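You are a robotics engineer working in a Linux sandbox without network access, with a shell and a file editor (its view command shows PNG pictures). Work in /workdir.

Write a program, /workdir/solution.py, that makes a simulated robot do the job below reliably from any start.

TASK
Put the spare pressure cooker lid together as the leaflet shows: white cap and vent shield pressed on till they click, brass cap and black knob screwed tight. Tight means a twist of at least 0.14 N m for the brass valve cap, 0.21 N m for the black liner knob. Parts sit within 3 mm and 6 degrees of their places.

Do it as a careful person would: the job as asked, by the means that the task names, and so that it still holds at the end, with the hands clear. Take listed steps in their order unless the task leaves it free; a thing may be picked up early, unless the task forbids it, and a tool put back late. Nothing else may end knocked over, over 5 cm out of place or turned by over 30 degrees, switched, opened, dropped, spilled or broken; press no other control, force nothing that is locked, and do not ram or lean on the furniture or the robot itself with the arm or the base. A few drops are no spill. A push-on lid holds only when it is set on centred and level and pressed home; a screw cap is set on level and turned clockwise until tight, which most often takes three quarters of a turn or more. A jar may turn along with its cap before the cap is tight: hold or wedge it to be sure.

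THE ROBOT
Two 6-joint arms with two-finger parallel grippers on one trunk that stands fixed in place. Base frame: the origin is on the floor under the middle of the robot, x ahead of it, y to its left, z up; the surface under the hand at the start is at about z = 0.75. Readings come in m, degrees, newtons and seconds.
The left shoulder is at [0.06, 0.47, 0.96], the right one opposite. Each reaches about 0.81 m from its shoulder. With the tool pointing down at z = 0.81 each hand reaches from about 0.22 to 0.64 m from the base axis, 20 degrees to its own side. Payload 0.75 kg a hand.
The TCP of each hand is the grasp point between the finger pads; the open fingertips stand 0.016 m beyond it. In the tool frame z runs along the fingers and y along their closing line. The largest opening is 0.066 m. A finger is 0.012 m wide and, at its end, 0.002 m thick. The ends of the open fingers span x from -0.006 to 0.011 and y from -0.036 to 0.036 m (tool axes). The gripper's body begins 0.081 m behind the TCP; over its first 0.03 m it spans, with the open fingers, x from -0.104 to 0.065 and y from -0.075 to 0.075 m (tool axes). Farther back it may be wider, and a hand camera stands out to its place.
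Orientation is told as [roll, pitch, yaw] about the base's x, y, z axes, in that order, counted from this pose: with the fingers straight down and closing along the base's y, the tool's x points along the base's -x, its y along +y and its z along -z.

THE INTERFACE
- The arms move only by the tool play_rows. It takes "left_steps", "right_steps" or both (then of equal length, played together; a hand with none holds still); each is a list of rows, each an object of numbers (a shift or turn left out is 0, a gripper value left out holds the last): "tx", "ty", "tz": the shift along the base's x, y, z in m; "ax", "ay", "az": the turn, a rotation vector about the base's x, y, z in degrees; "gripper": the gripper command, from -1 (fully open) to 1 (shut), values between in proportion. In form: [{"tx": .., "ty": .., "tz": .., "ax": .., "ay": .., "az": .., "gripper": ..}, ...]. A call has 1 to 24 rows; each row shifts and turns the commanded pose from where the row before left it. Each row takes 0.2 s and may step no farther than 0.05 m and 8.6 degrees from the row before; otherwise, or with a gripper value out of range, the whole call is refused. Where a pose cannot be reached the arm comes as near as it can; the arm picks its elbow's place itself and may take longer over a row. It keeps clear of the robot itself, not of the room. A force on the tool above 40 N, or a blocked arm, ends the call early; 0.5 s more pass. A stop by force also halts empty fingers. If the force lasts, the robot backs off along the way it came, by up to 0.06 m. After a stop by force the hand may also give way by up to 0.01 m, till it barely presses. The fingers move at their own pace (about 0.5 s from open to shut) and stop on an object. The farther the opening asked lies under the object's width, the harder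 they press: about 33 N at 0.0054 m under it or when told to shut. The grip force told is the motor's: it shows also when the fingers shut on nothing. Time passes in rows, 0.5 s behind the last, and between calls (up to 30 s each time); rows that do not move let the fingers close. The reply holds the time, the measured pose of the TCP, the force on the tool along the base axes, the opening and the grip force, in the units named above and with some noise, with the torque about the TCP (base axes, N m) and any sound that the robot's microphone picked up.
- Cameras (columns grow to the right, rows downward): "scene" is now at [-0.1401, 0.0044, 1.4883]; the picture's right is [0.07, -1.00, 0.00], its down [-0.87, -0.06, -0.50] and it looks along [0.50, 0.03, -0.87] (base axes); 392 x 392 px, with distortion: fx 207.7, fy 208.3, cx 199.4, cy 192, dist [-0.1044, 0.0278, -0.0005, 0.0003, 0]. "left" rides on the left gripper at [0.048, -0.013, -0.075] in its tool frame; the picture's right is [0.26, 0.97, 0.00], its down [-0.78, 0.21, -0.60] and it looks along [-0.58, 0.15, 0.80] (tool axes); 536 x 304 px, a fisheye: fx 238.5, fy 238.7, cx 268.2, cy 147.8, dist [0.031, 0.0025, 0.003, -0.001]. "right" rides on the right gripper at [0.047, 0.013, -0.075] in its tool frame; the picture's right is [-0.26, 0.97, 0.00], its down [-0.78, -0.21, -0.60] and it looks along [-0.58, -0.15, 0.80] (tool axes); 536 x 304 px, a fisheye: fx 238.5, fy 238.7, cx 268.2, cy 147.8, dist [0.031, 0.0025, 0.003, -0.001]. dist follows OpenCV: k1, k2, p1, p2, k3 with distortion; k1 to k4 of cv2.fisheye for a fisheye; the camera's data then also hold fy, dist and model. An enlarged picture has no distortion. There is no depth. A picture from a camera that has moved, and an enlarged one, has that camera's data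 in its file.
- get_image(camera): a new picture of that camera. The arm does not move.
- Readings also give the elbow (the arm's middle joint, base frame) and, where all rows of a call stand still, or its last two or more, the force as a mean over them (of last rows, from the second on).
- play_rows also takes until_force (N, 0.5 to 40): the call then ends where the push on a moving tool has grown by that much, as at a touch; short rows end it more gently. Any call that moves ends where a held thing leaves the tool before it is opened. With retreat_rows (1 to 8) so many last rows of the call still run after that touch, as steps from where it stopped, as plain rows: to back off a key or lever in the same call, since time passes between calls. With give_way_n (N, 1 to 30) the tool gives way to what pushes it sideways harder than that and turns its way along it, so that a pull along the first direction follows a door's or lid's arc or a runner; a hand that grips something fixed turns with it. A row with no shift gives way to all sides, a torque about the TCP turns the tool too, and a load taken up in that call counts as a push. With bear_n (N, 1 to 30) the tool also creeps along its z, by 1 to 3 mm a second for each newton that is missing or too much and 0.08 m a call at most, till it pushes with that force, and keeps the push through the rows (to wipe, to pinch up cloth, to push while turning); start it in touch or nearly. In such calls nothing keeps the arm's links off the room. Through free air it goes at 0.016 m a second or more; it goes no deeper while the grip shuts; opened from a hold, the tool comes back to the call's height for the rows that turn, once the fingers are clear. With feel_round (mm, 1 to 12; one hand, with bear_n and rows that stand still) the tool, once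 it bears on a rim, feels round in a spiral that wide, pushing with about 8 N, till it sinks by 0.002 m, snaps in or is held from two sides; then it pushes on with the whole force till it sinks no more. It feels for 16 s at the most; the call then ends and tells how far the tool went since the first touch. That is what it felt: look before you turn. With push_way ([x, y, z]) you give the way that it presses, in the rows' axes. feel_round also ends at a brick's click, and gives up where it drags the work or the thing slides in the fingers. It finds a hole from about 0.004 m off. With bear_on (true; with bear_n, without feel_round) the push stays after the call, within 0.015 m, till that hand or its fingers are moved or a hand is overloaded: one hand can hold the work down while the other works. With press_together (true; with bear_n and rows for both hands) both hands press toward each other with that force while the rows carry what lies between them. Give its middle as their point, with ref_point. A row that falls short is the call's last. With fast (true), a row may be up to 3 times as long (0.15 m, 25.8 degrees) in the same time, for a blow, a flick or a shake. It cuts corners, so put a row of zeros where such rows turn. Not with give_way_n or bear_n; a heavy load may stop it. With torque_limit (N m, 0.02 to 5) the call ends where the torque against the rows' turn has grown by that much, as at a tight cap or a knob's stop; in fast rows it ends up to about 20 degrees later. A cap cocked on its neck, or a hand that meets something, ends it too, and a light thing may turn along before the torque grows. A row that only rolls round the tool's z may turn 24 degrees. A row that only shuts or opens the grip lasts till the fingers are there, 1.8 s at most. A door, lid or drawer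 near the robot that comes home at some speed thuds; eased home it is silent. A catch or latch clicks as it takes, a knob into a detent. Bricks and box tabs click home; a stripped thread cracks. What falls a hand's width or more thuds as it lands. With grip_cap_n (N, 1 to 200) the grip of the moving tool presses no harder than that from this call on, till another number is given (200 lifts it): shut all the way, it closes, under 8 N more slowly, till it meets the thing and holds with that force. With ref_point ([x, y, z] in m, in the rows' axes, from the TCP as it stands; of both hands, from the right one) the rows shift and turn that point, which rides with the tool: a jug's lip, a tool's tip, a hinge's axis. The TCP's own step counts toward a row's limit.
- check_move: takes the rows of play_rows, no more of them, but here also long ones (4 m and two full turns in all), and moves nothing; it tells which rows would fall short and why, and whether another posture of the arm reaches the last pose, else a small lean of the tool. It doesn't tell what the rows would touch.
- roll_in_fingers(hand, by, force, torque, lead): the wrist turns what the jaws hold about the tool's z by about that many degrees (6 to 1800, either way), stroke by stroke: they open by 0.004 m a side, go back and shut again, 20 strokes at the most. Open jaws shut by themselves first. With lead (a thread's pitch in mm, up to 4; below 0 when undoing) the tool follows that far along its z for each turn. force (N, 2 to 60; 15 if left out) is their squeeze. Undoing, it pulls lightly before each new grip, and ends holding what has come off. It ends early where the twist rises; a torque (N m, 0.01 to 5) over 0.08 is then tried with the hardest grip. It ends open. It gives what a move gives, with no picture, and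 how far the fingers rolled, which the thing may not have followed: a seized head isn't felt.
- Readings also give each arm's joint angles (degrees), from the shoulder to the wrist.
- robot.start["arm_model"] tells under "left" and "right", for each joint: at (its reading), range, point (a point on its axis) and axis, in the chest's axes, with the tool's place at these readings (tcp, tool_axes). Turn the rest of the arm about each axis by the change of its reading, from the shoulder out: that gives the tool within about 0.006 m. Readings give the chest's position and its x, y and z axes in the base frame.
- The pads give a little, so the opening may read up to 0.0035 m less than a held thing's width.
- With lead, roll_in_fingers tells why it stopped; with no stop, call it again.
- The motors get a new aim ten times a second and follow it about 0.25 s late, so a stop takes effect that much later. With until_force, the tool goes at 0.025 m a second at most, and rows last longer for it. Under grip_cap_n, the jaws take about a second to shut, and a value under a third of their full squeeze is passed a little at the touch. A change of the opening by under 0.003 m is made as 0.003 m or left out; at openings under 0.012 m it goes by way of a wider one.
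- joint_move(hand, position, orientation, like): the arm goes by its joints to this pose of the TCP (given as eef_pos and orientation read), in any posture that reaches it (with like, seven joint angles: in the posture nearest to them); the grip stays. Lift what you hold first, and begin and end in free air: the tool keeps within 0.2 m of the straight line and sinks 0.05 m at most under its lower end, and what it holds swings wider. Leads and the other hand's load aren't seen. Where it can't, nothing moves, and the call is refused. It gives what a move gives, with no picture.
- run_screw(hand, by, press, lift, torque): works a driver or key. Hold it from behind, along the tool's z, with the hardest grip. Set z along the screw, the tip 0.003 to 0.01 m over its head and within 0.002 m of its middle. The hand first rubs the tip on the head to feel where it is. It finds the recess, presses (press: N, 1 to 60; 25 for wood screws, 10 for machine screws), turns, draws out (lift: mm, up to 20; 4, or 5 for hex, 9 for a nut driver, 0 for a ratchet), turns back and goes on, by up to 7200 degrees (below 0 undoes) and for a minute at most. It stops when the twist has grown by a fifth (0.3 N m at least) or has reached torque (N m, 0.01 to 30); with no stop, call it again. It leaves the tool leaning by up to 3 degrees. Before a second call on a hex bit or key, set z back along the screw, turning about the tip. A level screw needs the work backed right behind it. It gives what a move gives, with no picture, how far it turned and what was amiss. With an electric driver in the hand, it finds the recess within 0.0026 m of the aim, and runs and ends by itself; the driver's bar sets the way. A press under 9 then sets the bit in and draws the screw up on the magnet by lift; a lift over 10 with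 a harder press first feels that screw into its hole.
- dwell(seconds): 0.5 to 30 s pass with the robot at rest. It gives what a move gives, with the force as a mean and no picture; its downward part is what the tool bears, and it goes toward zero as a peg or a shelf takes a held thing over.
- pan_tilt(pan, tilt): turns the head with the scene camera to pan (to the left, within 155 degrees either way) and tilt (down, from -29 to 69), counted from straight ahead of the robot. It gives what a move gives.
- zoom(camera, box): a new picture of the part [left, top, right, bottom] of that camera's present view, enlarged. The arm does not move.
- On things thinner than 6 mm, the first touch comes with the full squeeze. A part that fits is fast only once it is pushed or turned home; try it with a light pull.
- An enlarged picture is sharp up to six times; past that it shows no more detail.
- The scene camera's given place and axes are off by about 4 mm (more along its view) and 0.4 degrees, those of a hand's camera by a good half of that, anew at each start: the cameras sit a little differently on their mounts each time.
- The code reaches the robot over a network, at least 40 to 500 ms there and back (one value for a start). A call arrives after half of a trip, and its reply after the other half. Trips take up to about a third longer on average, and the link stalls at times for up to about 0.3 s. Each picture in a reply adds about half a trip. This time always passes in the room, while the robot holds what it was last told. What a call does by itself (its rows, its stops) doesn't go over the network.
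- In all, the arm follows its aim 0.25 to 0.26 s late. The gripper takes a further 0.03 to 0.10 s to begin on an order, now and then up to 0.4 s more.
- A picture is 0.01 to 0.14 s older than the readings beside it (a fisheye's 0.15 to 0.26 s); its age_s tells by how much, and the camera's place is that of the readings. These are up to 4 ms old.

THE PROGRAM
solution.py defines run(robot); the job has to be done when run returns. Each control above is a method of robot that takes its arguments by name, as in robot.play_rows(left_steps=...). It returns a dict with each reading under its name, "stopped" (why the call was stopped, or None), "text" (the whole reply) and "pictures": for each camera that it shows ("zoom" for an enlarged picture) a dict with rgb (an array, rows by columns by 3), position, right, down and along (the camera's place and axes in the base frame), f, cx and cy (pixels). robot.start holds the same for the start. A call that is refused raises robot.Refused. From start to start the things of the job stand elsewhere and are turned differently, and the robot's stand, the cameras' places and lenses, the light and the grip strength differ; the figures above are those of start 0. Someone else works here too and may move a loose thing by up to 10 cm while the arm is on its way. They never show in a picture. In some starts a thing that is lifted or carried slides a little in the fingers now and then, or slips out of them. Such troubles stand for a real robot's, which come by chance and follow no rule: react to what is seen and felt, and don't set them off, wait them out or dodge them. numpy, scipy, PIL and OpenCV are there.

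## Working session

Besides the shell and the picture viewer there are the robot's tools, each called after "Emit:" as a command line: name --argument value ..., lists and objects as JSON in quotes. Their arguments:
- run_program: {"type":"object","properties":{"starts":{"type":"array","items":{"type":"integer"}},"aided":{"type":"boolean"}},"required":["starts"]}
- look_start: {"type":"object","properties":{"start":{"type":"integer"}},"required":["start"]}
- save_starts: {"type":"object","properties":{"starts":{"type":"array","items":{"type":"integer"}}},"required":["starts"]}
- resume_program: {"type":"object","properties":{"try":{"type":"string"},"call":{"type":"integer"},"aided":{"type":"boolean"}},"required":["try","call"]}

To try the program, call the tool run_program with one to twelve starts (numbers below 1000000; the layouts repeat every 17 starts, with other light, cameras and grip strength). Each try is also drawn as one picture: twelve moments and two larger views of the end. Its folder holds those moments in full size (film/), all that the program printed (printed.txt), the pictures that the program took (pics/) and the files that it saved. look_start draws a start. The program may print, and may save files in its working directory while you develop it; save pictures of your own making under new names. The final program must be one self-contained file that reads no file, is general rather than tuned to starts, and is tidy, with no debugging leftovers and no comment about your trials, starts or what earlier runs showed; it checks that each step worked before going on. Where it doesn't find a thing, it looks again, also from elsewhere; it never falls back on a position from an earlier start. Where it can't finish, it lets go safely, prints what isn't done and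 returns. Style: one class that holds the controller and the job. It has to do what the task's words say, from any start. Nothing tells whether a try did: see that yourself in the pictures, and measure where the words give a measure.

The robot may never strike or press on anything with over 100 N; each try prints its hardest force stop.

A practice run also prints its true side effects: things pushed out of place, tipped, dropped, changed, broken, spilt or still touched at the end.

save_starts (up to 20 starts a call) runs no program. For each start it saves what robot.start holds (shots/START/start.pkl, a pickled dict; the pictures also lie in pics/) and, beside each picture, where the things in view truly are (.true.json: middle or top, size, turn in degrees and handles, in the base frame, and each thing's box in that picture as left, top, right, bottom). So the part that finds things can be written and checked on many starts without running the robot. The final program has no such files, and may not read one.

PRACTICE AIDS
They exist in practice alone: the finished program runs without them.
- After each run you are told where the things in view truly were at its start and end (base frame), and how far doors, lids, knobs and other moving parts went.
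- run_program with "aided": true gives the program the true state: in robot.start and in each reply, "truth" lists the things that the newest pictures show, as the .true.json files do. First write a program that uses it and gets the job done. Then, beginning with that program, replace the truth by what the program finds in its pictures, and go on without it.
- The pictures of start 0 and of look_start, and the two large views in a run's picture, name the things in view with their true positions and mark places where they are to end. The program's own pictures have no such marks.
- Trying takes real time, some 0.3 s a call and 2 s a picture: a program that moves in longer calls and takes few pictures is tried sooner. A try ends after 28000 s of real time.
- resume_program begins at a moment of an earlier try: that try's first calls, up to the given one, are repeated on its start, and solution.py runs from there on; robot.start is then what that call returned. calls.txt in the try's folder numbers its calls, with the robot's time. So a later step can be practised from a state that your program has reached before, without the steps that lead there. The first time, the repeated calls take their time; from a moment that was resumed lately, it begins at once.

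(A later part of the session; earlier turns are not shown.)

Emit:
run_program --starts '[2006,2007,2008,2009,2010,2011,2012,2013,2014,2015,2016,2017]'

```text
start 2006: the program ran to its end; ended at 1528 s after 834 calls; force stops 0; side effects: none; picture: runs/054_start2006/film.png
truly, at the start (base frame, m): red float middle [0.37, 0.121, 0.762], turned -53.0 degrees; safety valve plunger middle [0.347, -0.219, 0.763], turned -154.0 degrees; blue sealing ring middle [0.603, 0.408, 0.772], turned 79.0 degrees; aluminum liner plate middle [0.648, -0.308, 0.771], turned -8.0 degrees; white float cap middle [0.395, 0.038, 0.769], turned 148.0 degrees; brass valve cap middle [0.456, -0.164, 0.776], turned 66.0 degrees; vent shield middle [0.347, -0.237, 0.762], turned 35.0 degrees; black liner knob middle [0.366, -0.382, 0.76], turned -46.0 degrees; spare cooker lid middle [0.538, 0.03, 0.797], turned -90.0 degrees; green prep board middle [0.563, 0.03, 0.762], turned -90.0 degrees
truly, at the end (base frame, m): red float middle [0.551, -0.003, 0.811], turned -62.0 degrees; safety valve plunger middle [0.471, 0.046, 0.811], turned 123.0 degrees; blue sealing ring middle [0.523, 0.044, 0.808], turned 9.0 degrees; aluminum liner plate middle [0.523, 0.044, 0.815], turned -92.0 degrees; white float cap middle [0.551, -0.003, 0.823], turned 167.0 degrees; brass valve cap middle [0.471, 0.046, 0.816], turned 18.0 degrees; vent shield middle [0.557, 0.086, 0.811], turned -1.0 degrees; black liner knob middle [0.523, 0.044, 0.834], turned 61.0 degrees; tray divider middle [0.373, 0.791, 0.788], turned -90.0 degrees; tray divider middle [0.338, 0.791, 0.788], turned -90.0 degrees
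The lid is put together.

start 2007: the program ran to its end; ended at 1551 s after 769 calls; force stops 0; side effects: none; picture: runs/054_start2007/film.png
truly, at the start (base frame, m): red float middle [0.377, -0.099, 0.762], turned 85.0 degrees; safety valve plunger middle [0.381, -0.285, 0.763], turned -165.0 degrees; blue sealing ring middle [0.544, 0.285, 0.772], turned -171.0 degrees; aluminum liner plate middle [0.607, -0.395, 0.771], turned 14.0 degrees; white float cap middle [0.351, -0.028, 0.76], turned 63.0 degrees; brass valve cap middle [0.341, 0.013, 0.764], turned 46.0 degrees; vent shield middle [0.349, -0.231, 0.762], turned 52.0 degrees; black liner knob middle [0.414, -0.365, 0.772], turned -112.0 degrees; spare cooker lid middle [0.538, -0.07, 0.797], turned -90.0 degrees; green prep board middle [0.563, -0.07, 0.762], turned -90.0 degrees
truly, at the end (base frame, m): red float middle [0.546, -0.142, 0.811], turned 127.0 degrees; safety valve plunger middle [0.471, -0.085, 0.811], turned -62.0 degrees; blue sealing ring middle [0.521, -0.093, 0.808], turned 113.0 degrees; aluminum liner plate middle [0.522, -0.092, 0.815], turned -97.0 degrees; white float cap middle [0.546, -0.142, 0.823], turned 133.0 degrees; brass valve cap middle [0.471, -0.086, 0.816], turned 53.0 degrees; vent shield middle [0.56, -0.054, 0.811], turned 117.0 degrees; black liner knob middle [0.523, -0.093, 0.834], turned 144.0 degrees; tray divider middle [0.373, 0.691, 0.788], turned -90.0 degrees; tray divider middle [0.338, 0.691, 0.788], turned -90.0 degrees; linen tray middle [0.583, 0.691, 0.775], turned -90.0 degrees
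The lid is put together.

start 2008: the program ran to its end; ended at 1809 s after 931 calls; force stops 0; side effects: none; picture: runs/054_start2008/film.png
truly, at the start (base frame, m): red float middle [0.341, 0.161, 0.762], turned 95.0 degrees; safety valve plunger middle [0.423, -0.325, 0.775], turned 126.0 degrees; blue sealing ring middle [0.661, 0.367, 0.772], turned 90.0 degrees; aluminum liner plate middle [0.585, -0.216, 0.771], turned -82.0 degrees; white float cap middle [0.356, 0.26, 0.757], turned -56.0 degrees; brass valve cap middle [0.36, -0.128, 0.763], turned 89.0 degrees; vent shield middle [0.379, -0.364, 0.762], turned 127.0 degrees; black liner knob middle [0.444, -0.44, 0.76], turned 176.0 degrees; spare cooker lid middle [0.538, 0.03, 0.797], turned -90.0 degrees; green prep board middle [0.563, 0.03, 0.762], turned -90.0 degrees
truly, at the end (base frame, m): red float middle [0.546, -0.009, 0.811], turned 67.0 degrees; blue sealing ring middle [0.52, 0.041, 0.808], turned 40.0 degrees; aluminum liner plate middle [0.521, 0.041, 0.815], turned -95.0 degrees; white float cap middle [0.546, -0.009, 0.823], turned 94.0 degrees; brass valve cap middle [0.469, 0.045, 0.816], turned 103.0 degrees; vent shield middle [0.557, 0.08, 0.811], turned -136.0 degrees; black liner knob middle [0.521, 0.04, 0.834], turned -92.0 degrees; tray divider middle [0.373, 0.791, 0.788], turned -90.0 degrees; tray divider middle [0.338, 0.791, 0.788], turned -90.0 degrees
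The lid is put together.

start 2009: the program ran to its end; ended at 1469 s after 779 calls; force stops 0; side effects: none; picture: runs/054_start2009/film.png
truly, at the start (base frame, m): red float middle [0.385, -0.194, 0.762], turned -102.0 degrees; safety valve plunger middle [0.389, -0.453, 0.755], turned -10.0 degrees; blue sealing ring middle [0.559, 0.216, 0.772], turned -4.0 degrees; aluminum liner plate middle [0.637, -0.375, 0.771], turned 123.0 degrees; white float cap middle [0.368, -0.035, 0.757], turned 120.0 degrees; brass valve cap middle [0.338, -0.221, 0.764], turned 54.0 degrees; vent shield middle [0.482, -0.277, 0.774], turned -9.0 degrees; black liner knob middle [0.353, -0.132, 0.76], turned -109.0 degrees; spare cooker lid middle [0.538, -0.02, 0.797], turned -90.0 degrees; green prep board middle [0.563, -0.02, 0.762], turned -90.0 degrees
truly, at the end (base frame, m): red float middle [0.551, -0.086, 0.811], turned 175.0 degrees; safety valve plunger middle [0.47, -0.038, 0.811], turned 45.0 degrees; blue sealing ring middle [0.521, -0.039, 0.808], turned -60.0 degrees; aluminum liner plate middle [0.522, -0.04, 0.815], turned -91.0 degrees; white float cap middle [0.551, -0.086, 0.823], turned 155.0 degrees; brass valve cap middle [0.47, -0.038, 0.816], turned -36.0 degrees; vent shield middle [0.556, 0.003, 0.811], turned -64.0 degrees; black liner knob middle [0.522, -0.04, 0.834], turned -73.0 degrees; tray divider middle [0.373, 0.741, 0.788], turned -90.0 degrees; tray divider middle [0.338, 0.741, 0.788], turned -90.0 degrees; linen tray middle [0.583, 0.741, 0.775], turned -90.0 degrees
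liner plate: the right arm was stopped: stopped in row 22 (right hand): the held thing left the tool; the commanded pose is now the measured one
The lid is put together.

start 2010: the program ran to its end; ended at 1564 s after 796 calls; force stops 0; side effects: none; picture: runs/054_start2010/film.png
truly, at the start (base frame, m): red float middle [0.411, 0.046, 0.762], turned 73.0 degrees; safety valve plunger middle [0.413, -0.203, 0.763], turned 166.0 degrees; blue sealing ring middle [0.573, 0.381, 0.772], turned -168.0 degrees; aluminum liner plate middle [0.634, -0.225, 0.771], turned -103.0 degrees; white float cap middle [0.412, 0.142, 0.757], turned 62.0 degrees; brass valve cap middle [0.452, -0.33, 0.776], turned 103.0 degrees; vent shield middle [0.449, -0.239, 0.774], turned -102.0 degrees; black liner knob middle [0.412, -0.092, 0.76], turned -157.0 degrees; spare cooker lid middle [0.588, 0.08, 0.797], turned -90.0 degrees; green prep board middle [0.613, 0.08, 0.762], turned -90.0 degrees
truly, at the end (base frame, m): red float middle [0.599, 0.054, 0.811], turned 47.0 degrees; safety valve plunger middle [0.516, 0.097, 0.811], turned -110.0 degrees; blue sealing ring middle [0.568, 0.099, 0.808], turned -130.0 degrees; aluminum liner plate middle [0.568, 0.099, 0.815], turned -87.0 degrees; white float cap middle [0.599, 0.054, 0.823], turned -12.0 degrees; brass valve cap middle [0.516, 0.096, 0.816], turned 61.0 degrees; vent shield middle [0.598, 0.144, 0.811], turned -18.0 degrees; black liner knob middle [0.567, 0.098, 0.834], turned -153.0 degrees; tray divider middle [0.388, 0.841, 0.788], turned -90.0 degrees; tray divider middle [0.423, 0.841, 0.788], turned -90.0 degrees
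The lid is put together.

start 2011: the program ran to its end; ended at 2224 s after 1160 calls; force stops 0; side effects: none; picture: runs/054_start2011/film.png
truly, at the start (base frame, m): red float middle [0.405, -0.042, 0.774], turned -33.0 degrees; safety valve plunger middle [0.365, -0.082, 0.763], turned -84.0 degrees; blue sealing ring middle [0.588, 0.21, 0.772], turned -90.0 degrees; aluminum liner plate middle [0.619, -0.306, 0.771], turned -74.0 degrees; white float cap middle [0.413, 0.113, 0.769], turned -38.0 degrees; brass valve cap middle [0.426, -0.312, 0.776], turned -112.0 degrees; vent shield middle [0.394, -0.185, 0.774], turned 161.0 degrees; black liner knob middle [0.335, -0.202, 0.76], turned 153.0 degrees; spare cooker lid middle [0.538, -0.07, 0.797], turned -90.0 degrees; green prep board middle [0.563, -0.07, 0.762], turned -90.0 degrees
truly, at the end (base frame, m): safety valve plunger middle [0.488, -0.09, 0.811], turned -163.0 degrees; blue sealing ring middle [0.538, -0.099, 0.808], turned -144.0 degrees; aluminum liner plate middle [0.538, -0.098, 0.815], turned -99.0 degrees; white float cap middle [0.561, -0.149, 0.823], turned -9.0 degrees; brass valve cap middle [0.488, -0.09, 0.816], turned -13.0 degrees; vent shield middle [0.578, -0.06, 0.811], turned 74.0 degrees; black liner knob middle [0.539, -0.099, 0.834], turned 33.0 degrees; tray divider middle [0.373, 0.691, 0.788], turned -90.0 degrees; tray divider middle [0.338, 0.691, 0.788], turned -90.0 degrees; linen tray middle [0.583, 0.691, 0.775], turned -90.0 degrees
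red float: the red float is no longer where it was
red float: no hand can bring the red float to its place
red float: no hand can bring the red float to its place
red float: the fingers do not get round the red float
The lid is put together.

start 2012: the program ran to its end; ended at 1493 s after 813 calls; force stops 0; side effects: none; picture: runs/054_start2012/film.png
truly, at the start (base frame, m): red float middle [0.402, 0.234, 0.774], turned 127.0 degrees; safety valve plunger middle [0.5, -0.309, 0.775], turned 164.0 degrees; blue sealing ring middle [0.587, 0.192, 0.772], turned 91.0 degrees; aluminum liner plate middle [0.601, -0.456, 0.771], turned 33.0 degrees; white float cap middle [0.394, -0.069, 0.769], turned -85.0 degrees; brass valve cap middle [0.345, -0.295, 0.764], turned 18.0 degrees; vent shield middle [0.338, -0.092, 0.762], turned 48.0 degrees; black liner knob middle [0.496, -0.213, 0.772], turned 171.0 degrees; spare cooker lid middle [0.538, -0.07, 0.797], turned -90.0 degrees; green prep board middle [0.563, -0.07, 0.762], turned -90.0 degrees
truly, at the end (base frame, m): red float middle [0.542, -0.13, 0.811], turned 46.0 degrees; safety valve plunger middle [0.466, -0.075, 0.811], turned 95.0 degrees; blue sealing ring middle [0.517, -0.081, 0.808], turned 79.0 degrees; aluminum liner plate middle [0.517, -0.081, 0.815], turned -95.0 degrees; white float cap middle [0.542, -0.13, 0.823], turned -53.0 degrees; brass valve cap middle [0.466, -0.076, 0.816], turned -140.0 degrees; vent shield middle [0.554, -0.041, 0.811], turned 79.0 degrees; black liner knob middle [0.518, -0.081, 0.834], turned 89.0 degrees; tray divider middle [0.373, 0.691, 0.788], turned -90.0 degrees; tray divider middle [0.338, 0.691, 0.788],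 turned -90.0 degrees; linen tray middle [0.583, 0.691, 0.775], turned -90.0 degrees
The lid is put together.

start 2013: the program ran to its end; ended at 1468 s after 835 calls; force stops 0; side effects: none; picture: runs/054_start2013/film.png
truly, at the start (base frame, m): red float middle [0.479, 0.032, 0.774], turned -16.0 degrees; safety valve plunger middle [0.515, -0.011, 0.775], turned 35.0 degrees; blue sealing ring middle [0.611, 0.181, 0.772], turned 12.0 degrees; aluminum liner plate middle [0.628, -0.392, 0.771], turned -90.0 degrees; white float cap middle [0.345, -0.117, 0.76], turned -115.0 degrees; brass valve cap middle [0.4, -0.506, 0.776], turned 86.0 degrees; vent shield middle [0.353, -0.229, 0.762], turned -165.0 degrees; black liner knob middle [0.406, -0.366, 0.772], turned 168.0 degrees; spare cooker lid middle [0.538, -0.17, 0.797], turned -90.0 degrees; green prep board middle [0.563, -0.17, 0.762], turned -90.0 degrees
truly, at the end (base frame, m): red float middle [0.537, -0.223, 0.811], turned 19.0 degrees; safety valve plunger middle [0.468, -0.158, 0.811], turned 106.0 degrees; blue sealing ring middle [0.518, -0.171, 0.808], turned 10.0 degrees; aluminum liner plate middle [0.518, -0.17, 0.815], turned -105.0 degrees; white float cap middle [0.537, -0.223, 0.823], turned -61.0 degrees; brass valve cap middle [0.468, -0.158, 0.816], turned 77.0 degrees; vent shield middle [0.561, -0.136, 0.811], turned -82.0 degrees; black liner knob middle [0.519, -0.171, 0.834], turned 27.0 degrees; tray divider middle [0.373, 0.591, 0.788], turned -90.0 degrees; tray divider middle [0.338, 0.591, 0.788], turned -90.0 degrees; linen tray middle [0.583, 0.591, 0.775], turned -90.0 degrees
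The lid is put together.

start 2014: the program ran to its end; ended at 1397 s after 773 calls; force stops 0; side effects: none; picture: runs/054_start2014/film.png
truly, at the start (base frame, m): red float middle [0.337, 0.018, 0.762], turned -12.0 degrees; safety valve plunger middle [0.359, -0.123, 0.763], turned 50.0 degrees; blue sealing ring middle [0.598, 0.185, 0.772], turned 165.0 degrees; aluminum liner plate middle [0.61, -0.441, 0.771], turned 142.0 degrees; white float cap middle [0.396, -0.119, 0.769], turned -134.0 degrees; brass valve cap middle [0.371, -0.3, 0.763], turned 86.0 degrees; vent shield middle [0.43, -0.23, 0.774], turned -128.0 degrees; black liner knob middle [0.367, -0.411, 0.76], turned 7.0 degrees; spare cooker lid middle [0.538, -0.07, 0.797], turned -90.0 degrees; green prep board middle [0.563, -0.07, 0.762], turned -90.0 degrees
truly, at the end (base frame, m): red float middle [0.557, -0.117, 0.811], turned 11.0 degrees; safety valve plunger middle [0.471, -0.081, 0.811], turned 128.0 degrees; blue sealing ring middle [0.522, -0.075, 0.808], turned 165.0 degrees; aluminum liner plate middle [0.523, -0.075, 0.815], turned -83.0 degrees; white float cap middle [0.557, -0.117, 0.823], turned -79.0 degrees; brass valve cap middle [0.471, -0.081, 0.816], turned -12.0 degrees; vent shield middle [0.55, -0.028, 0.811], turned -62.0 degrees; black liner knob middle [0.522, -0.075, 0.834], turned -98.0 degrees; tray divider middle [0.373, 0.691, 0.788], turned -90.0 degrees; tray divider middle [0.338, 0.691, 0.788], turned -90.0 degrees; linen tray middle [0.583, 0.691, 0.775], turned -90.0 degrees
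The lid is put together.

start 2015: the program ran to its end; ended at 1743 s after 945 calls; force stops 0; side effects: none; picture: runs/054_start2015/film.png
truly, at the start (base frame, m): red float middle [0.355, 0.22, 0.762], turned -163.0 degrees; safety valve plunger middle [0.368, -0.183, 0.755], turned 87.0 degrees; blue sealing ring middle [0.558, 0.363, 0.772], turned -117.0 degrees; aluminum liner plate middle [0.608, -0.304, 0.771], turned 101.0 degrees; white float cap middle [0.401, 0.08, 0.769], turned 110.0 degrees; brass valve cap middle [0.356, 0.025, 0.764], turned 92.0 degrees; vent shield middle [0.357, -0.264, 0.762], turned -61.0 degrees; black liner knob middle [0.457, -0.167, 0.772], turned 141.0 degrees; spare cooker lid middle [0.538, 0.03, 0.797], turned -90.0 degrees; green prep board middle [0.563, 0.03, 0.762], turned -90.0 degrees
truly, at the end (base frame, m): red float middle [0.523, -0.011, 0.811], turned 108.0 degrees; blue sealing ring middle [0.505, 0.042, 0.808], turned -94.0 degrees; aluminum liner plate middle [0.505, 0.042, 0.815], turned -103.0 degrees; white float cap middle [0.523, -0.011, 0.823], turned 36.0 degrees; brass valve cap middle [0.454, 0.054, 0.816], turned -123.0 degrees; vent shield middle [0.546, 0.076, 0.811], turned 36.0 degrees; black liner knob middle [0.505, 0.041, 0.834], turned 53.0 degrees; tray divider middle [0.373, 0.791, 0.788], turned -90.0 degrees; tray divider middle [0.338, 0.791, 0.788], turned -90.0 degrees
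The lid is put together.

start 2016: the program ran to its end; ended at 1709 s after 972 calls; force stops 0; side effects: none; picture: runs/054_start2016/film.png
truly, at the start (base frame, m): red float middle [0.373, -0.02, 0.756], turned 93.0 degrees; safety valve plunger middle [0.381, 0.039, 0.763], turned 77.0 degrees; blue sealing ring middle [0.569, 0.405, 0.772], turned -81.0 degrees; aluminum liner plate middle [0.642, -0.252, 0.771], turned -1.0 degrees; white float cap middle [0.415, 0.183, 0.769], turned 122.0 degrees; brass valve cap middle [0.36, 0.096, 0.763], turned -84.0 degrees; vent shield middle [0.342, -0.106, 0.762], turned 168.0 degrees; black liner knob middle [0.349, -0.295, 0.76], turned 152.0 degrees; spare cooker lid middle [0.538, 0.03, 0.797], turned -90.0 degrees; green prep board middle [0.563, 0.03, 0.762], turned -90.0 degrees
truly, at the end (base frame, m): red float middle [0.552, -0.002, 0.811], turned -100.0 degrees; safety valve plunger middle [0.47, 0.044, 0.811], turned 35.0 degrees; blue sealing ring middle [0.522, 0.044, 0.808], turned -170.0 degrees; aluminum liner plate middle [0.522, 0.043, 0.815], turned -89.0 degrees; white float cap middle [0.552, -0.002, 0.823], turned 55.0 degrees; brass valve cap middle [0.469, 0.044, 0.816], turned 90.0 degrees; vent shield middle [0.553, 0.088, 0.811], turned -155.0 degrees; black liner knob middle [0.521, 0.044, 0.834], turned -128.0 degrees; tray divider middle [0.373, 0.791, 0.788], turned -90.0 degrees; tray divider middle [0.338, 0.791, 0.788], turned -90.0 degrees
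red float: the red float is no longer where it was
The lid is put together.

start 2017: the program ran to its end; ended at 1631 s after 902 calls; force stops 0; side effects: none; picture: runs/054_start2017/film.png
truly, at the start (base frame, m): red float middle [0.435, 0.394, 0.774], turned 43.0 degrees; safety valve plunger middle [0.343, 0.138, 0.763], turned -131.0 degrees; blue sealing ring middle [0.605, 0.458, 0.772], turned -78.0 degrees; aluminum liner plate middle [0.611, -0.216, 0.771], turned -146.0 degrees; white float cap middle [0.347, 0.066, 0.757], turned 144.0 degrees; brass valve cap middle [0.429, -0.116, 0.776], turned -54.0 degrees; vent shield middle [0.334, -0.193, 0.762], turned 156.0 degrees; black liner knob middle [0.38, -0.264, 0.767], turned -163.0 degrees; spare cooker lid middle [0.538, 0.08, 0.797], turned -90.0 degrees; green prep board middle [0.563, 0.08, 0.762], turned -90.0 degrees
truly, at the end (base frame, m): red float middle [0.56, 0.052, 0.811], turned -65.0 degrees; safety valve plunger middle [0.476, 0.092, 0.811], turned 145.0 degrees; blue sealing ring middle [0.528, 0.095, 0.808], turned -152.0 degrees; aluminum liner plate middle [0.528, 0.095, 0.815], turned -86.0 degrees; white float cap middle [0.56, 0.052, 0.823], turned 124.0 degrees; brass valve cap middle [0.476, 0.093, 0.816], turned 15.0 degrees; vent shield middle [0.557, 0.141, 0.811], turned -134.0 degrees; black liner knob middle [0.528, 0.096, 0.834], turned -154.0 degrees; tray divider middle [0.373, 0.841, 0.788], turned -90.0 degrees; tray divider middle [0.338, 0.841, 0.788], turned -90.0 degrees
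The lid is put together.
```

```bash
cd /workdir; cat tmp/seatpics.py; ls runs/054_start2011/ runs/054_start2011/film; cat runs/054_start2011/printed.txt; ls runs/054_start2011/pics | grep -c png
```

```text
import sys,cv2,numpy as np
sys.path.append('/workdir/tmp'); from zs import zooms
rows=[]
for run,sel in eval(sys.argv[1]):
    Z=zooms(run); T={int(l.split()[0]):float(l.split()[1]) for l in open(f'/workdir/runs/{run}/calls.txt') if l.split()[0].isdigit()}
    Z=[(n,p) for n,p in Z if sel[0]<=n<=sel[1]]; Z=Z[::max(1,len(Z)//8)][:8] if len(sel)<3 else Z[-8:]
    ims=[]
    for n,p in Z:
        im=cv2.resize(cv2.imread(p),(190,190),interpolation=cv2.INTER_AREA); cv2.putText(im,f'{run[9:]} #{n} {T[n]:.0f}s',(2,12),0,.45,(0,255,255),1); ims.append(im)
    ims+=[np.zeros((190,190,3),np.uint8)]*(8-len(ims)); rows.append(np.hstack(ims))
cv2.imwrite('/workdir/tmp/m.jpg',np.vstack(rows))
runs/054_start2011/:
calls.txt
film
film.png
pics
printed.txt
solution.py

runs/054_start2011/film:
00_0s.png
01_59s.png
02_124s.png
03_211s.png
04_329s.png
05_507s.png
06_823s.png
07_1015s.png
08_1249s.png
09_1537s.png
10_1892s.png
11_2224s.png
red float: the red float is no longer where it was
red float: no hand can bring the red float to its place
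red float: no hand can bring the red float to its place
red float: the fingers do not get round the red float
The lid is put together.
232
```

View /workdir/runs/054_start2011/film.png

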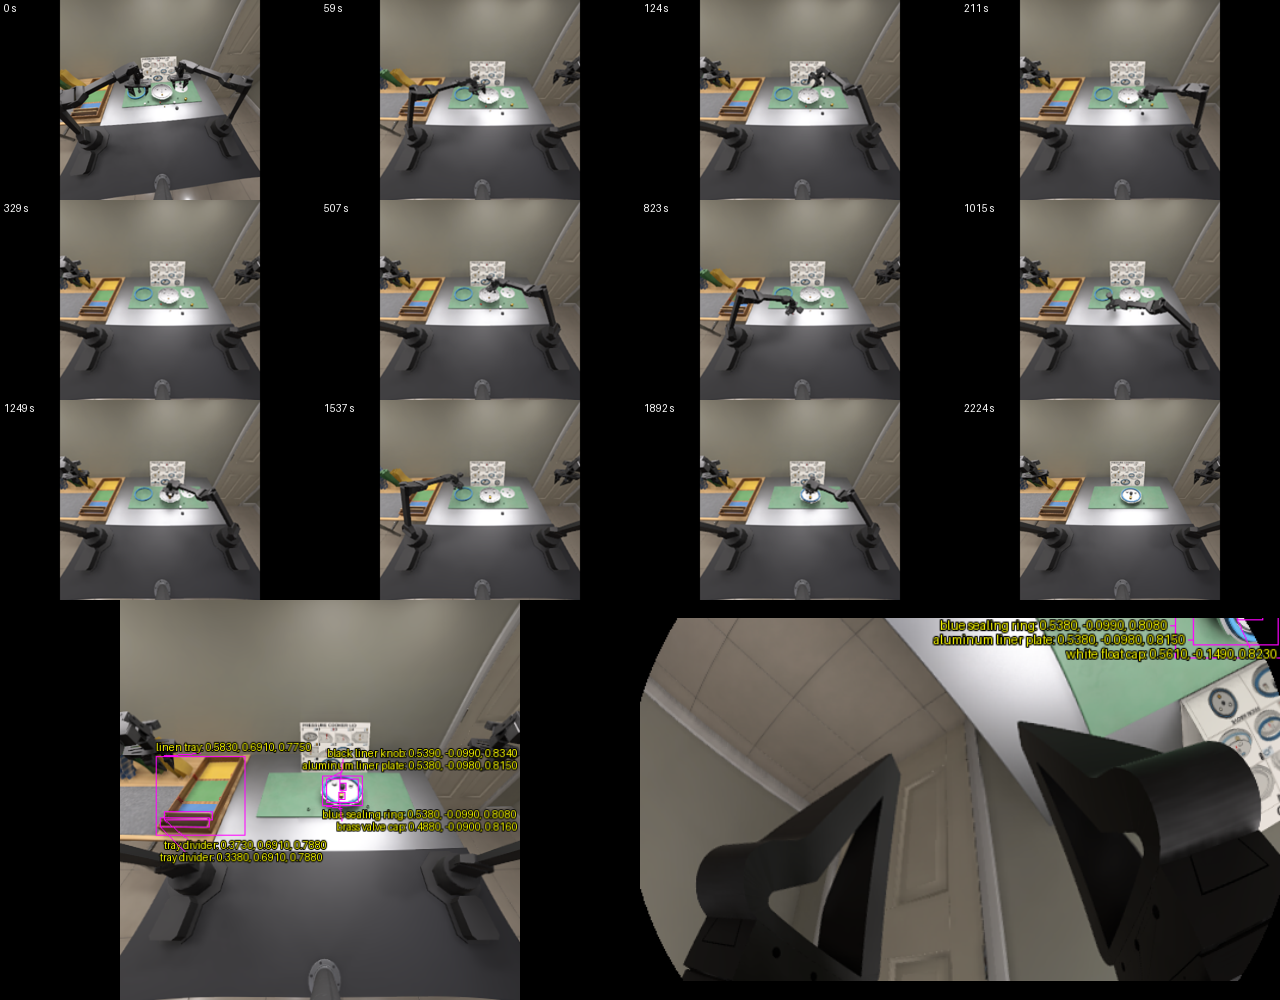

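```bash
cd /workdir; md5sum solution.py final_v3.py; cat tmp/seatpics.py; ls runs/054_start2011 | head; cat runs/054_start2011/printed.txt | head -60
```

```text
9ab699af9ab5dd7d04ab61f6b582a2e0  solution.py
9ab699af9ab5dd7d04ab61f6b582a2e0  final_v3.py
import sys,cv2,numpy as np
sys.path.append('/workdir/tmp'); from zs import zooms
rows=[]
for run,sel in eval(sys.argv[1]):
    Z=zooms(run); T={int(l.split()[0]):float(l.split()[1]) for l in open(f'/workdir/runs/{run}/calls.txt') if l.split()[0].isdigit()}
    Z=[(n,p) for n,p in Z if sel[0]<=n<=sel[1]]; Z=Z[::max(1,len(Z)//8)][:8] if len(sel)<3 else Z[-8:]
    ims=[]
    for n,p in Z:
        im=cv2.resize(cv2.imread(p),(190,190),interpolation=cv2.INTER_AREA); cv2.putText(im,f'{run[9:]} #{n} {T[n]:.0f}s',(2,12),0,.45,(0,255,255),1); ims.append(im)
    ims+=[np.zeros((190,190,3),np.uint8)]*(8-len(ims)); rows.append(np.hstack(ims))
cv2.imwrite('/workdir/tmp/m.jpg',np.vstack(rows))
calls.txt
film
film.png
pics
printed.txt
solution.py
red float: the red float is no longer where it was
red float: no hand can bring the red float to its place
red float: no hand can bring the red float to its place
red float: the fingers do not get round the red float
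The lid is put together.
```

```bash
cd /workdir; for s in 2008 2015; do echo == $s; cat runs/054_start$s/printed.txt | head -40; done; head -30 runs/054_start2011/calls.txt; ls runs/054_start2011/pics | head -50
```

```text
== 2008
The lid is put together.
== 2015
The lid is put together.
1 0.9 s joint_move
2 6.5 s play_rows
3 9.0 s play_rows
4 9.9 s joint_move
5 15.4 s play_rows
6 16.8 s play_rows
7 18.0 s pan_tilt
8 18.2 s get_image
9 18.5 s zoom
10 18.9 s zoom
11 19.2 s zoom
12 19.6 s zoom
13 20.2 s zoom
14 21.2 s zoom
15 21.8 s zoom
16 22.1 s zoom
17 22.4 s zoom
18 22.7 s zoom
19 23.0 s zoom
20 23.3 s zoom
21 23.6 s zoom
22 23.9 s zoom
23 37.4 s play_rows
24 39.7 s play_rows
25 39.9 s zoom
26 45.2 s play_rows
27 45.5 s zoom
28 49.3 s play_rows
29 49.5 s zoom
30 53.7 s play_rows
000_left.json
000_left.png
000_right.json
000_right.png
000_scene.json
000_scene.png
010_scene.json
010_scene.png
011_zoom.json
011_zoom.png
012_zoom.json
012_zoom.png
013_zoom.json
013_zoom.png
014_zoom.json
014_zoom.png
015_zoom.json
015_zoom.png
016_zoom.json
016_zoom.png
017_zoom.json
017_zoom.png
018_zoom.json
018_zoom.png
019_zoom.json
019_zoom.png
020_zoom.json
020_zoom.png
021_zoom.json
021_zoom.png
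022_zoom.json
022_zoom.png
024_zoom.json
024_zoom.png
025_zoom.json
025_zoom.png
029_zoom.json
029_zoom.png
032_zoom.json
032_zoom.png
034_zoom.json
034_zoom.png
037_zoom.json
037_zoom.png
040_zoom.json
040_zoom.png
043_zoom.json
043_zoom.png
045_zoom.json
045_zoom.png
```

```bash
cd /workdir; for s in 2008 2011 2015; do echo == $s; grep -v "zoom\|play_rows\|get_image" runs/054_start$s/calls.txt | awk '{printf "%s:%s:%s ", $1,$2,$4}' | fold -w 200; echo; tail -1 runs/054_start$s/calls.txt; done
```

```text
== 2008
1:0.8:joint_move 4:9.0:joint_move 7:17.8:pan_tilt 96:226.2:joint_move 108:244.9:joint_move 151:316.7:joint_move 162:338.5:joint_move 178:376.8:joint_move 190:399.2:joint_move 222:448.4:joint_move 233:
466.1:joint_move 275:525.7:joint_move 286:545.0:joint_move 301:580.1:joint_move 311:595.8:joint_move 333:631.8:joint_move 344:653.8:joint_move 351:670.8:joint_move 360:691.6:joint_move 368:711.5:joint
_move 377:734.6:joint_move 385:753.2:joint_move 393:773.6:joint_move 401:791.1:joint_move 407:800.1:joint_move 411:807.5:joint_move 422:823.1:joint_move 443:864.9:joint_move 454:882.9:joint_move 468:9
16.2:joint_move 480:935.3:joint_move 520:993.5:joint_move 529:1007.6:joint_move 551:1050.1:joint_move 564:1072.3:joint_move 581:1108.8:joint_move 585:1116.3:joint_move 595:1132.6:joint_move 632:1205.0
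:joint_move 646:1229.5:joint_move 663:1270.9:joint_move 674:1289.6:joint_move 677:1293.4:joint_move 703:1337.6:joint_move 722:1369.5:joint_move 730:1388.1:joint_move 739:1405.9:joint_move 747:1424.7:j
oint_move 756:1443.4:joint_move 764:1460.2:joint_move 773:1480.9:joint_move 781:1499.0:joint_move 789:1515.4:joint_move 797:1534.1:joint_move 805:1552.3:joint_move 814:1572.8:joint_move 823:1593.2:joi
nt_move 831:1610.7:joint_move 839:1629.9:joint_move 847:1648.5:joint_move 855:1664.7:joint_move 863:1683.0:joint_move 872:1701.6:joint_move 881:1720.6:joint_move 890:1740.8:joint_move 896:1754.1:joint
_move 900:1762.7:joint_move 917:1785.5:joint_move 927:1798.8:joint_move 929:1801.9:joint_move 
931 1809.2 s play_rows
== 2011
1:0.9:joint_move 4:9.9:joint_move 7:18.0:pan_tilt 94:233.1:joint_move 96:234.5:joint_move 97:235.4:joint_move 115:275.9:joint_move 117:279.1:joint_move 125:302.8:joint_move 137:323.1:joint_move 149:35
8.9:joint_move 166:387.3:joint_move 172:402.3:joint_move 188:428.1:joint_move 194:442.7:joint_move 205:460.4:joint_move 211:474.9:joint_move 223:494.1:joint_move 229:508.4:joint_move 241:527.6:joint_m
ove 247:542.1:joint_move 261:562.1:joint_move 267:572.8:joint_move 269:574.3:joint_move 270:575.2:joint_move 276:591.4:joint_move 289:612.5:joint_move 295:626.9:joint_move 309:649.4:joint_move 315:664
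.0:joint_move 326:681.4:joint_move 332:695.9:joint_move 346:718.3:joint_move 355:742.8:joint_move 369:762.4:joint_move 371:765.7:joint_move 378:782.9:joint_move 391:801.0:joint_move 397:814.2:joint_mo
ve 412:847.0:joint_move 425:865.4:joint_move 431:879.6:joint_move 448:918.7:joint_move 460:938.6:joint_move 489:979.1:joint_move 501:999.1:joint_move 507:1011.1:joint_move 520:1032.0:joint_move 550:10
81.0:joint_move 568:1109.1:joint_move 591:1142.8:joint_move 604:1163.4:joint_move 632:1209.7:joint_move 648:1239.6:joint_move 655:1257.4:joint_move 663:1276.1:joint_move 671:1293.4:joint_move 680:1314
.3:joint_move 688:1333.4:joint_move 696:1350.9:joint_move 705:1371.8:joint_move 711:1380.3:joint_move 715:1386.6:joint_move 725:1400.0:joint_move 741:1425.3:joint_move 753:1445.4:joint_move 816:1543.0
:joint_move 827:1560.7:joint_move 830:1566.8:joint_move 861:1620.1:joint_move 865:1627.3:joint_move 876:1645.4:joint_move 879:1649.9:joint_move 934:1741.1:joint_move 947:1763.0:joint_move 975:1810.0:j
oint_move 987:1836.5:joint_move 996:1858.9:joint_move 1005:1878.8:joint_move 1014:1901.0:joint_move 1024:1923.0:joint_move 1032:1942.4:joint_move 1041:1962.4:joint_move 1048:1980.0:joint_move 1056:199
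9.3:joint_move 1066:2020.7:joint_move 1073:2038.0:joint_move 1082:2060.7:joint_move 1089:2079.2:joint_move 1097:2098.3:joint_move 1105:2119.2:joint_move 1114:2142.4:joint_move 1123:2164.8:joint_move 1
129:2175.8:joint_move 1133:2183.3:joint_move 1148:2203.8:joint_move 1157:2215.5:joint_move 1158:2216.4:joint_move 
1160 2224.1 s play_rows
== 2015
1:0.8:joint_move 3:6.6:joint_move 6:15.4:pan_tilt 108:238.7:joint_move 122:261.1:joint_move 145:294.2:joint_move 156:311.8:joint_move 185:361.4:joint_move 201:388.5:joint_move 214:417.5:joint_move 228
:439.9:joint_move 253:485.4:joint_move 264:503.5:joint_move 279:538.2:joint_move 289:554.4:joint_move 346:630.9:joint_move 359:655.2:joint_move 367:671.8:joint_move 375:688.7:joint_move 385:710.2:join
t_move 393:726.8:joint_move 401:743.6:joint_move 409:760.2:joint_move 417:777.6:joint_move 423:788.2:joint_move 427:796.3:joint_move 439:811.5:joint_move 455:844.8:joint_move 465:861.1:joint_move 482:
899.8:joint_move 496:921.6:joint_move 529:968.8:joint_move 540:986.1:joint_move 590:1069.7:joint_move 602:1090.6:joint_move 617:1122.6:joint_move 621:1130.2:joint_move 632:1148.4:joint_move 691:1245.1
:joint_move 707:1270.3:joint_move 735:1317.9:joint_move 750:1345.2:joint_move 759:1364.1:joint_move 767:1382.7:joint_move 775:1400.2:joint_move 784:1419.4:joint_move 793:1440.4:joint_move 802:1459.0:j
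oint_move 811:1478.7:joint_move 820:1500.2:joint_move 829:1520.9:joint_move 838:1539.8:joint_move 846:1558.6:joint_move 854:1576.3:joint_move 862:1594.9:joint_move 870:1612.3:joint_move 878:1631.4:joi
nt_move 886:1650.1:joint_move 897:1672.9:joint_move 903:1682.5:joint_move 907:1688.3:joint_move 924:1711.1:joint_move 941:1732.7:joint_move 943:1735.8:joint_move 
945 1743.0 s play_rows
```

```bash
cd /workdir; python3 tmp/seatpics.py "[('054_start2008',(240,300),1),('054_start2008',(286,333),1),('054_start2015',(215,278),1),('054_start2015',(264,346)),('054_start2011',(397,448),1),('054_start2011',(448,500)),('054_start2011',(500,520))]"
```

```text
Traceback (most recent call last):
  File "/workdir/tmp/seatpics.py", line 4, in <module>
    for run,sel in eval(sys.argv[1]):
        ^^^^^^^
ValueError: too many values to unpack (expected 2)
```

View /workdir/tmp/m.jpg

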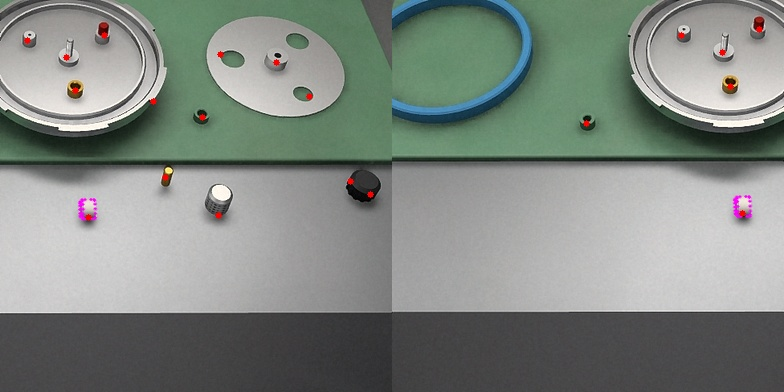

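```bash
cd /workdir; python3 tmp/seatpics.py "[('054_start2008',(286,311,1)),('054_start2008',(311,344,1)),('054_start2015',(264,289,1)),('054_start2015',(289,359,1)),('054_start2011',(425,460,1)),('054_start2011',(448,500)),('054_start2011',(500,550))]"
```

```text
(no output)
```

View /workdir/tmp/m.jpg

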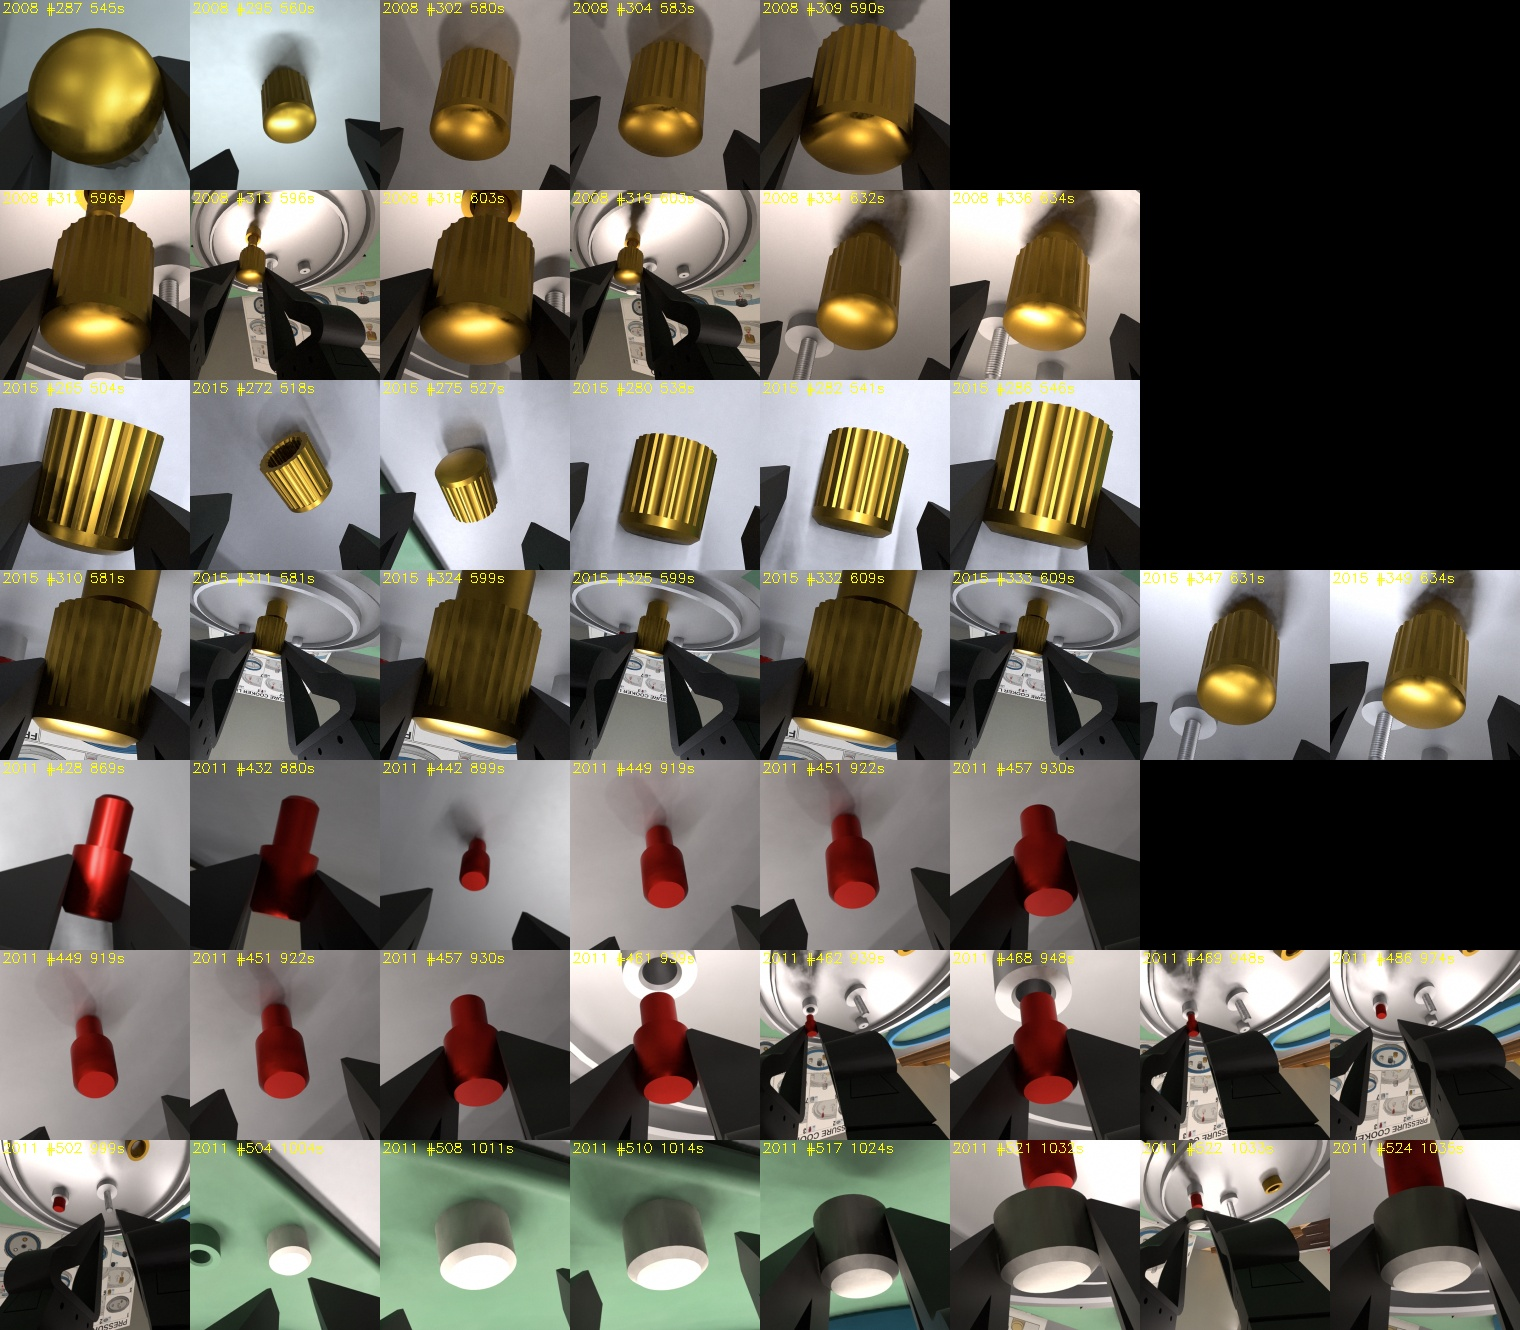

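```bash
cd /workdir; python3 tmp/seatpics.py "[('054_start2015',(228,253,1)),('054_start2015',(289,311)),('054_start2008',(233,275,1)),('054_start2011',(90,166)),('054_start2011',(166,250)),('054_start2011',(250,330)),('054_start2011',(330,400)),('054_start2011',(395,445))]"
```

```text
(no output)
```

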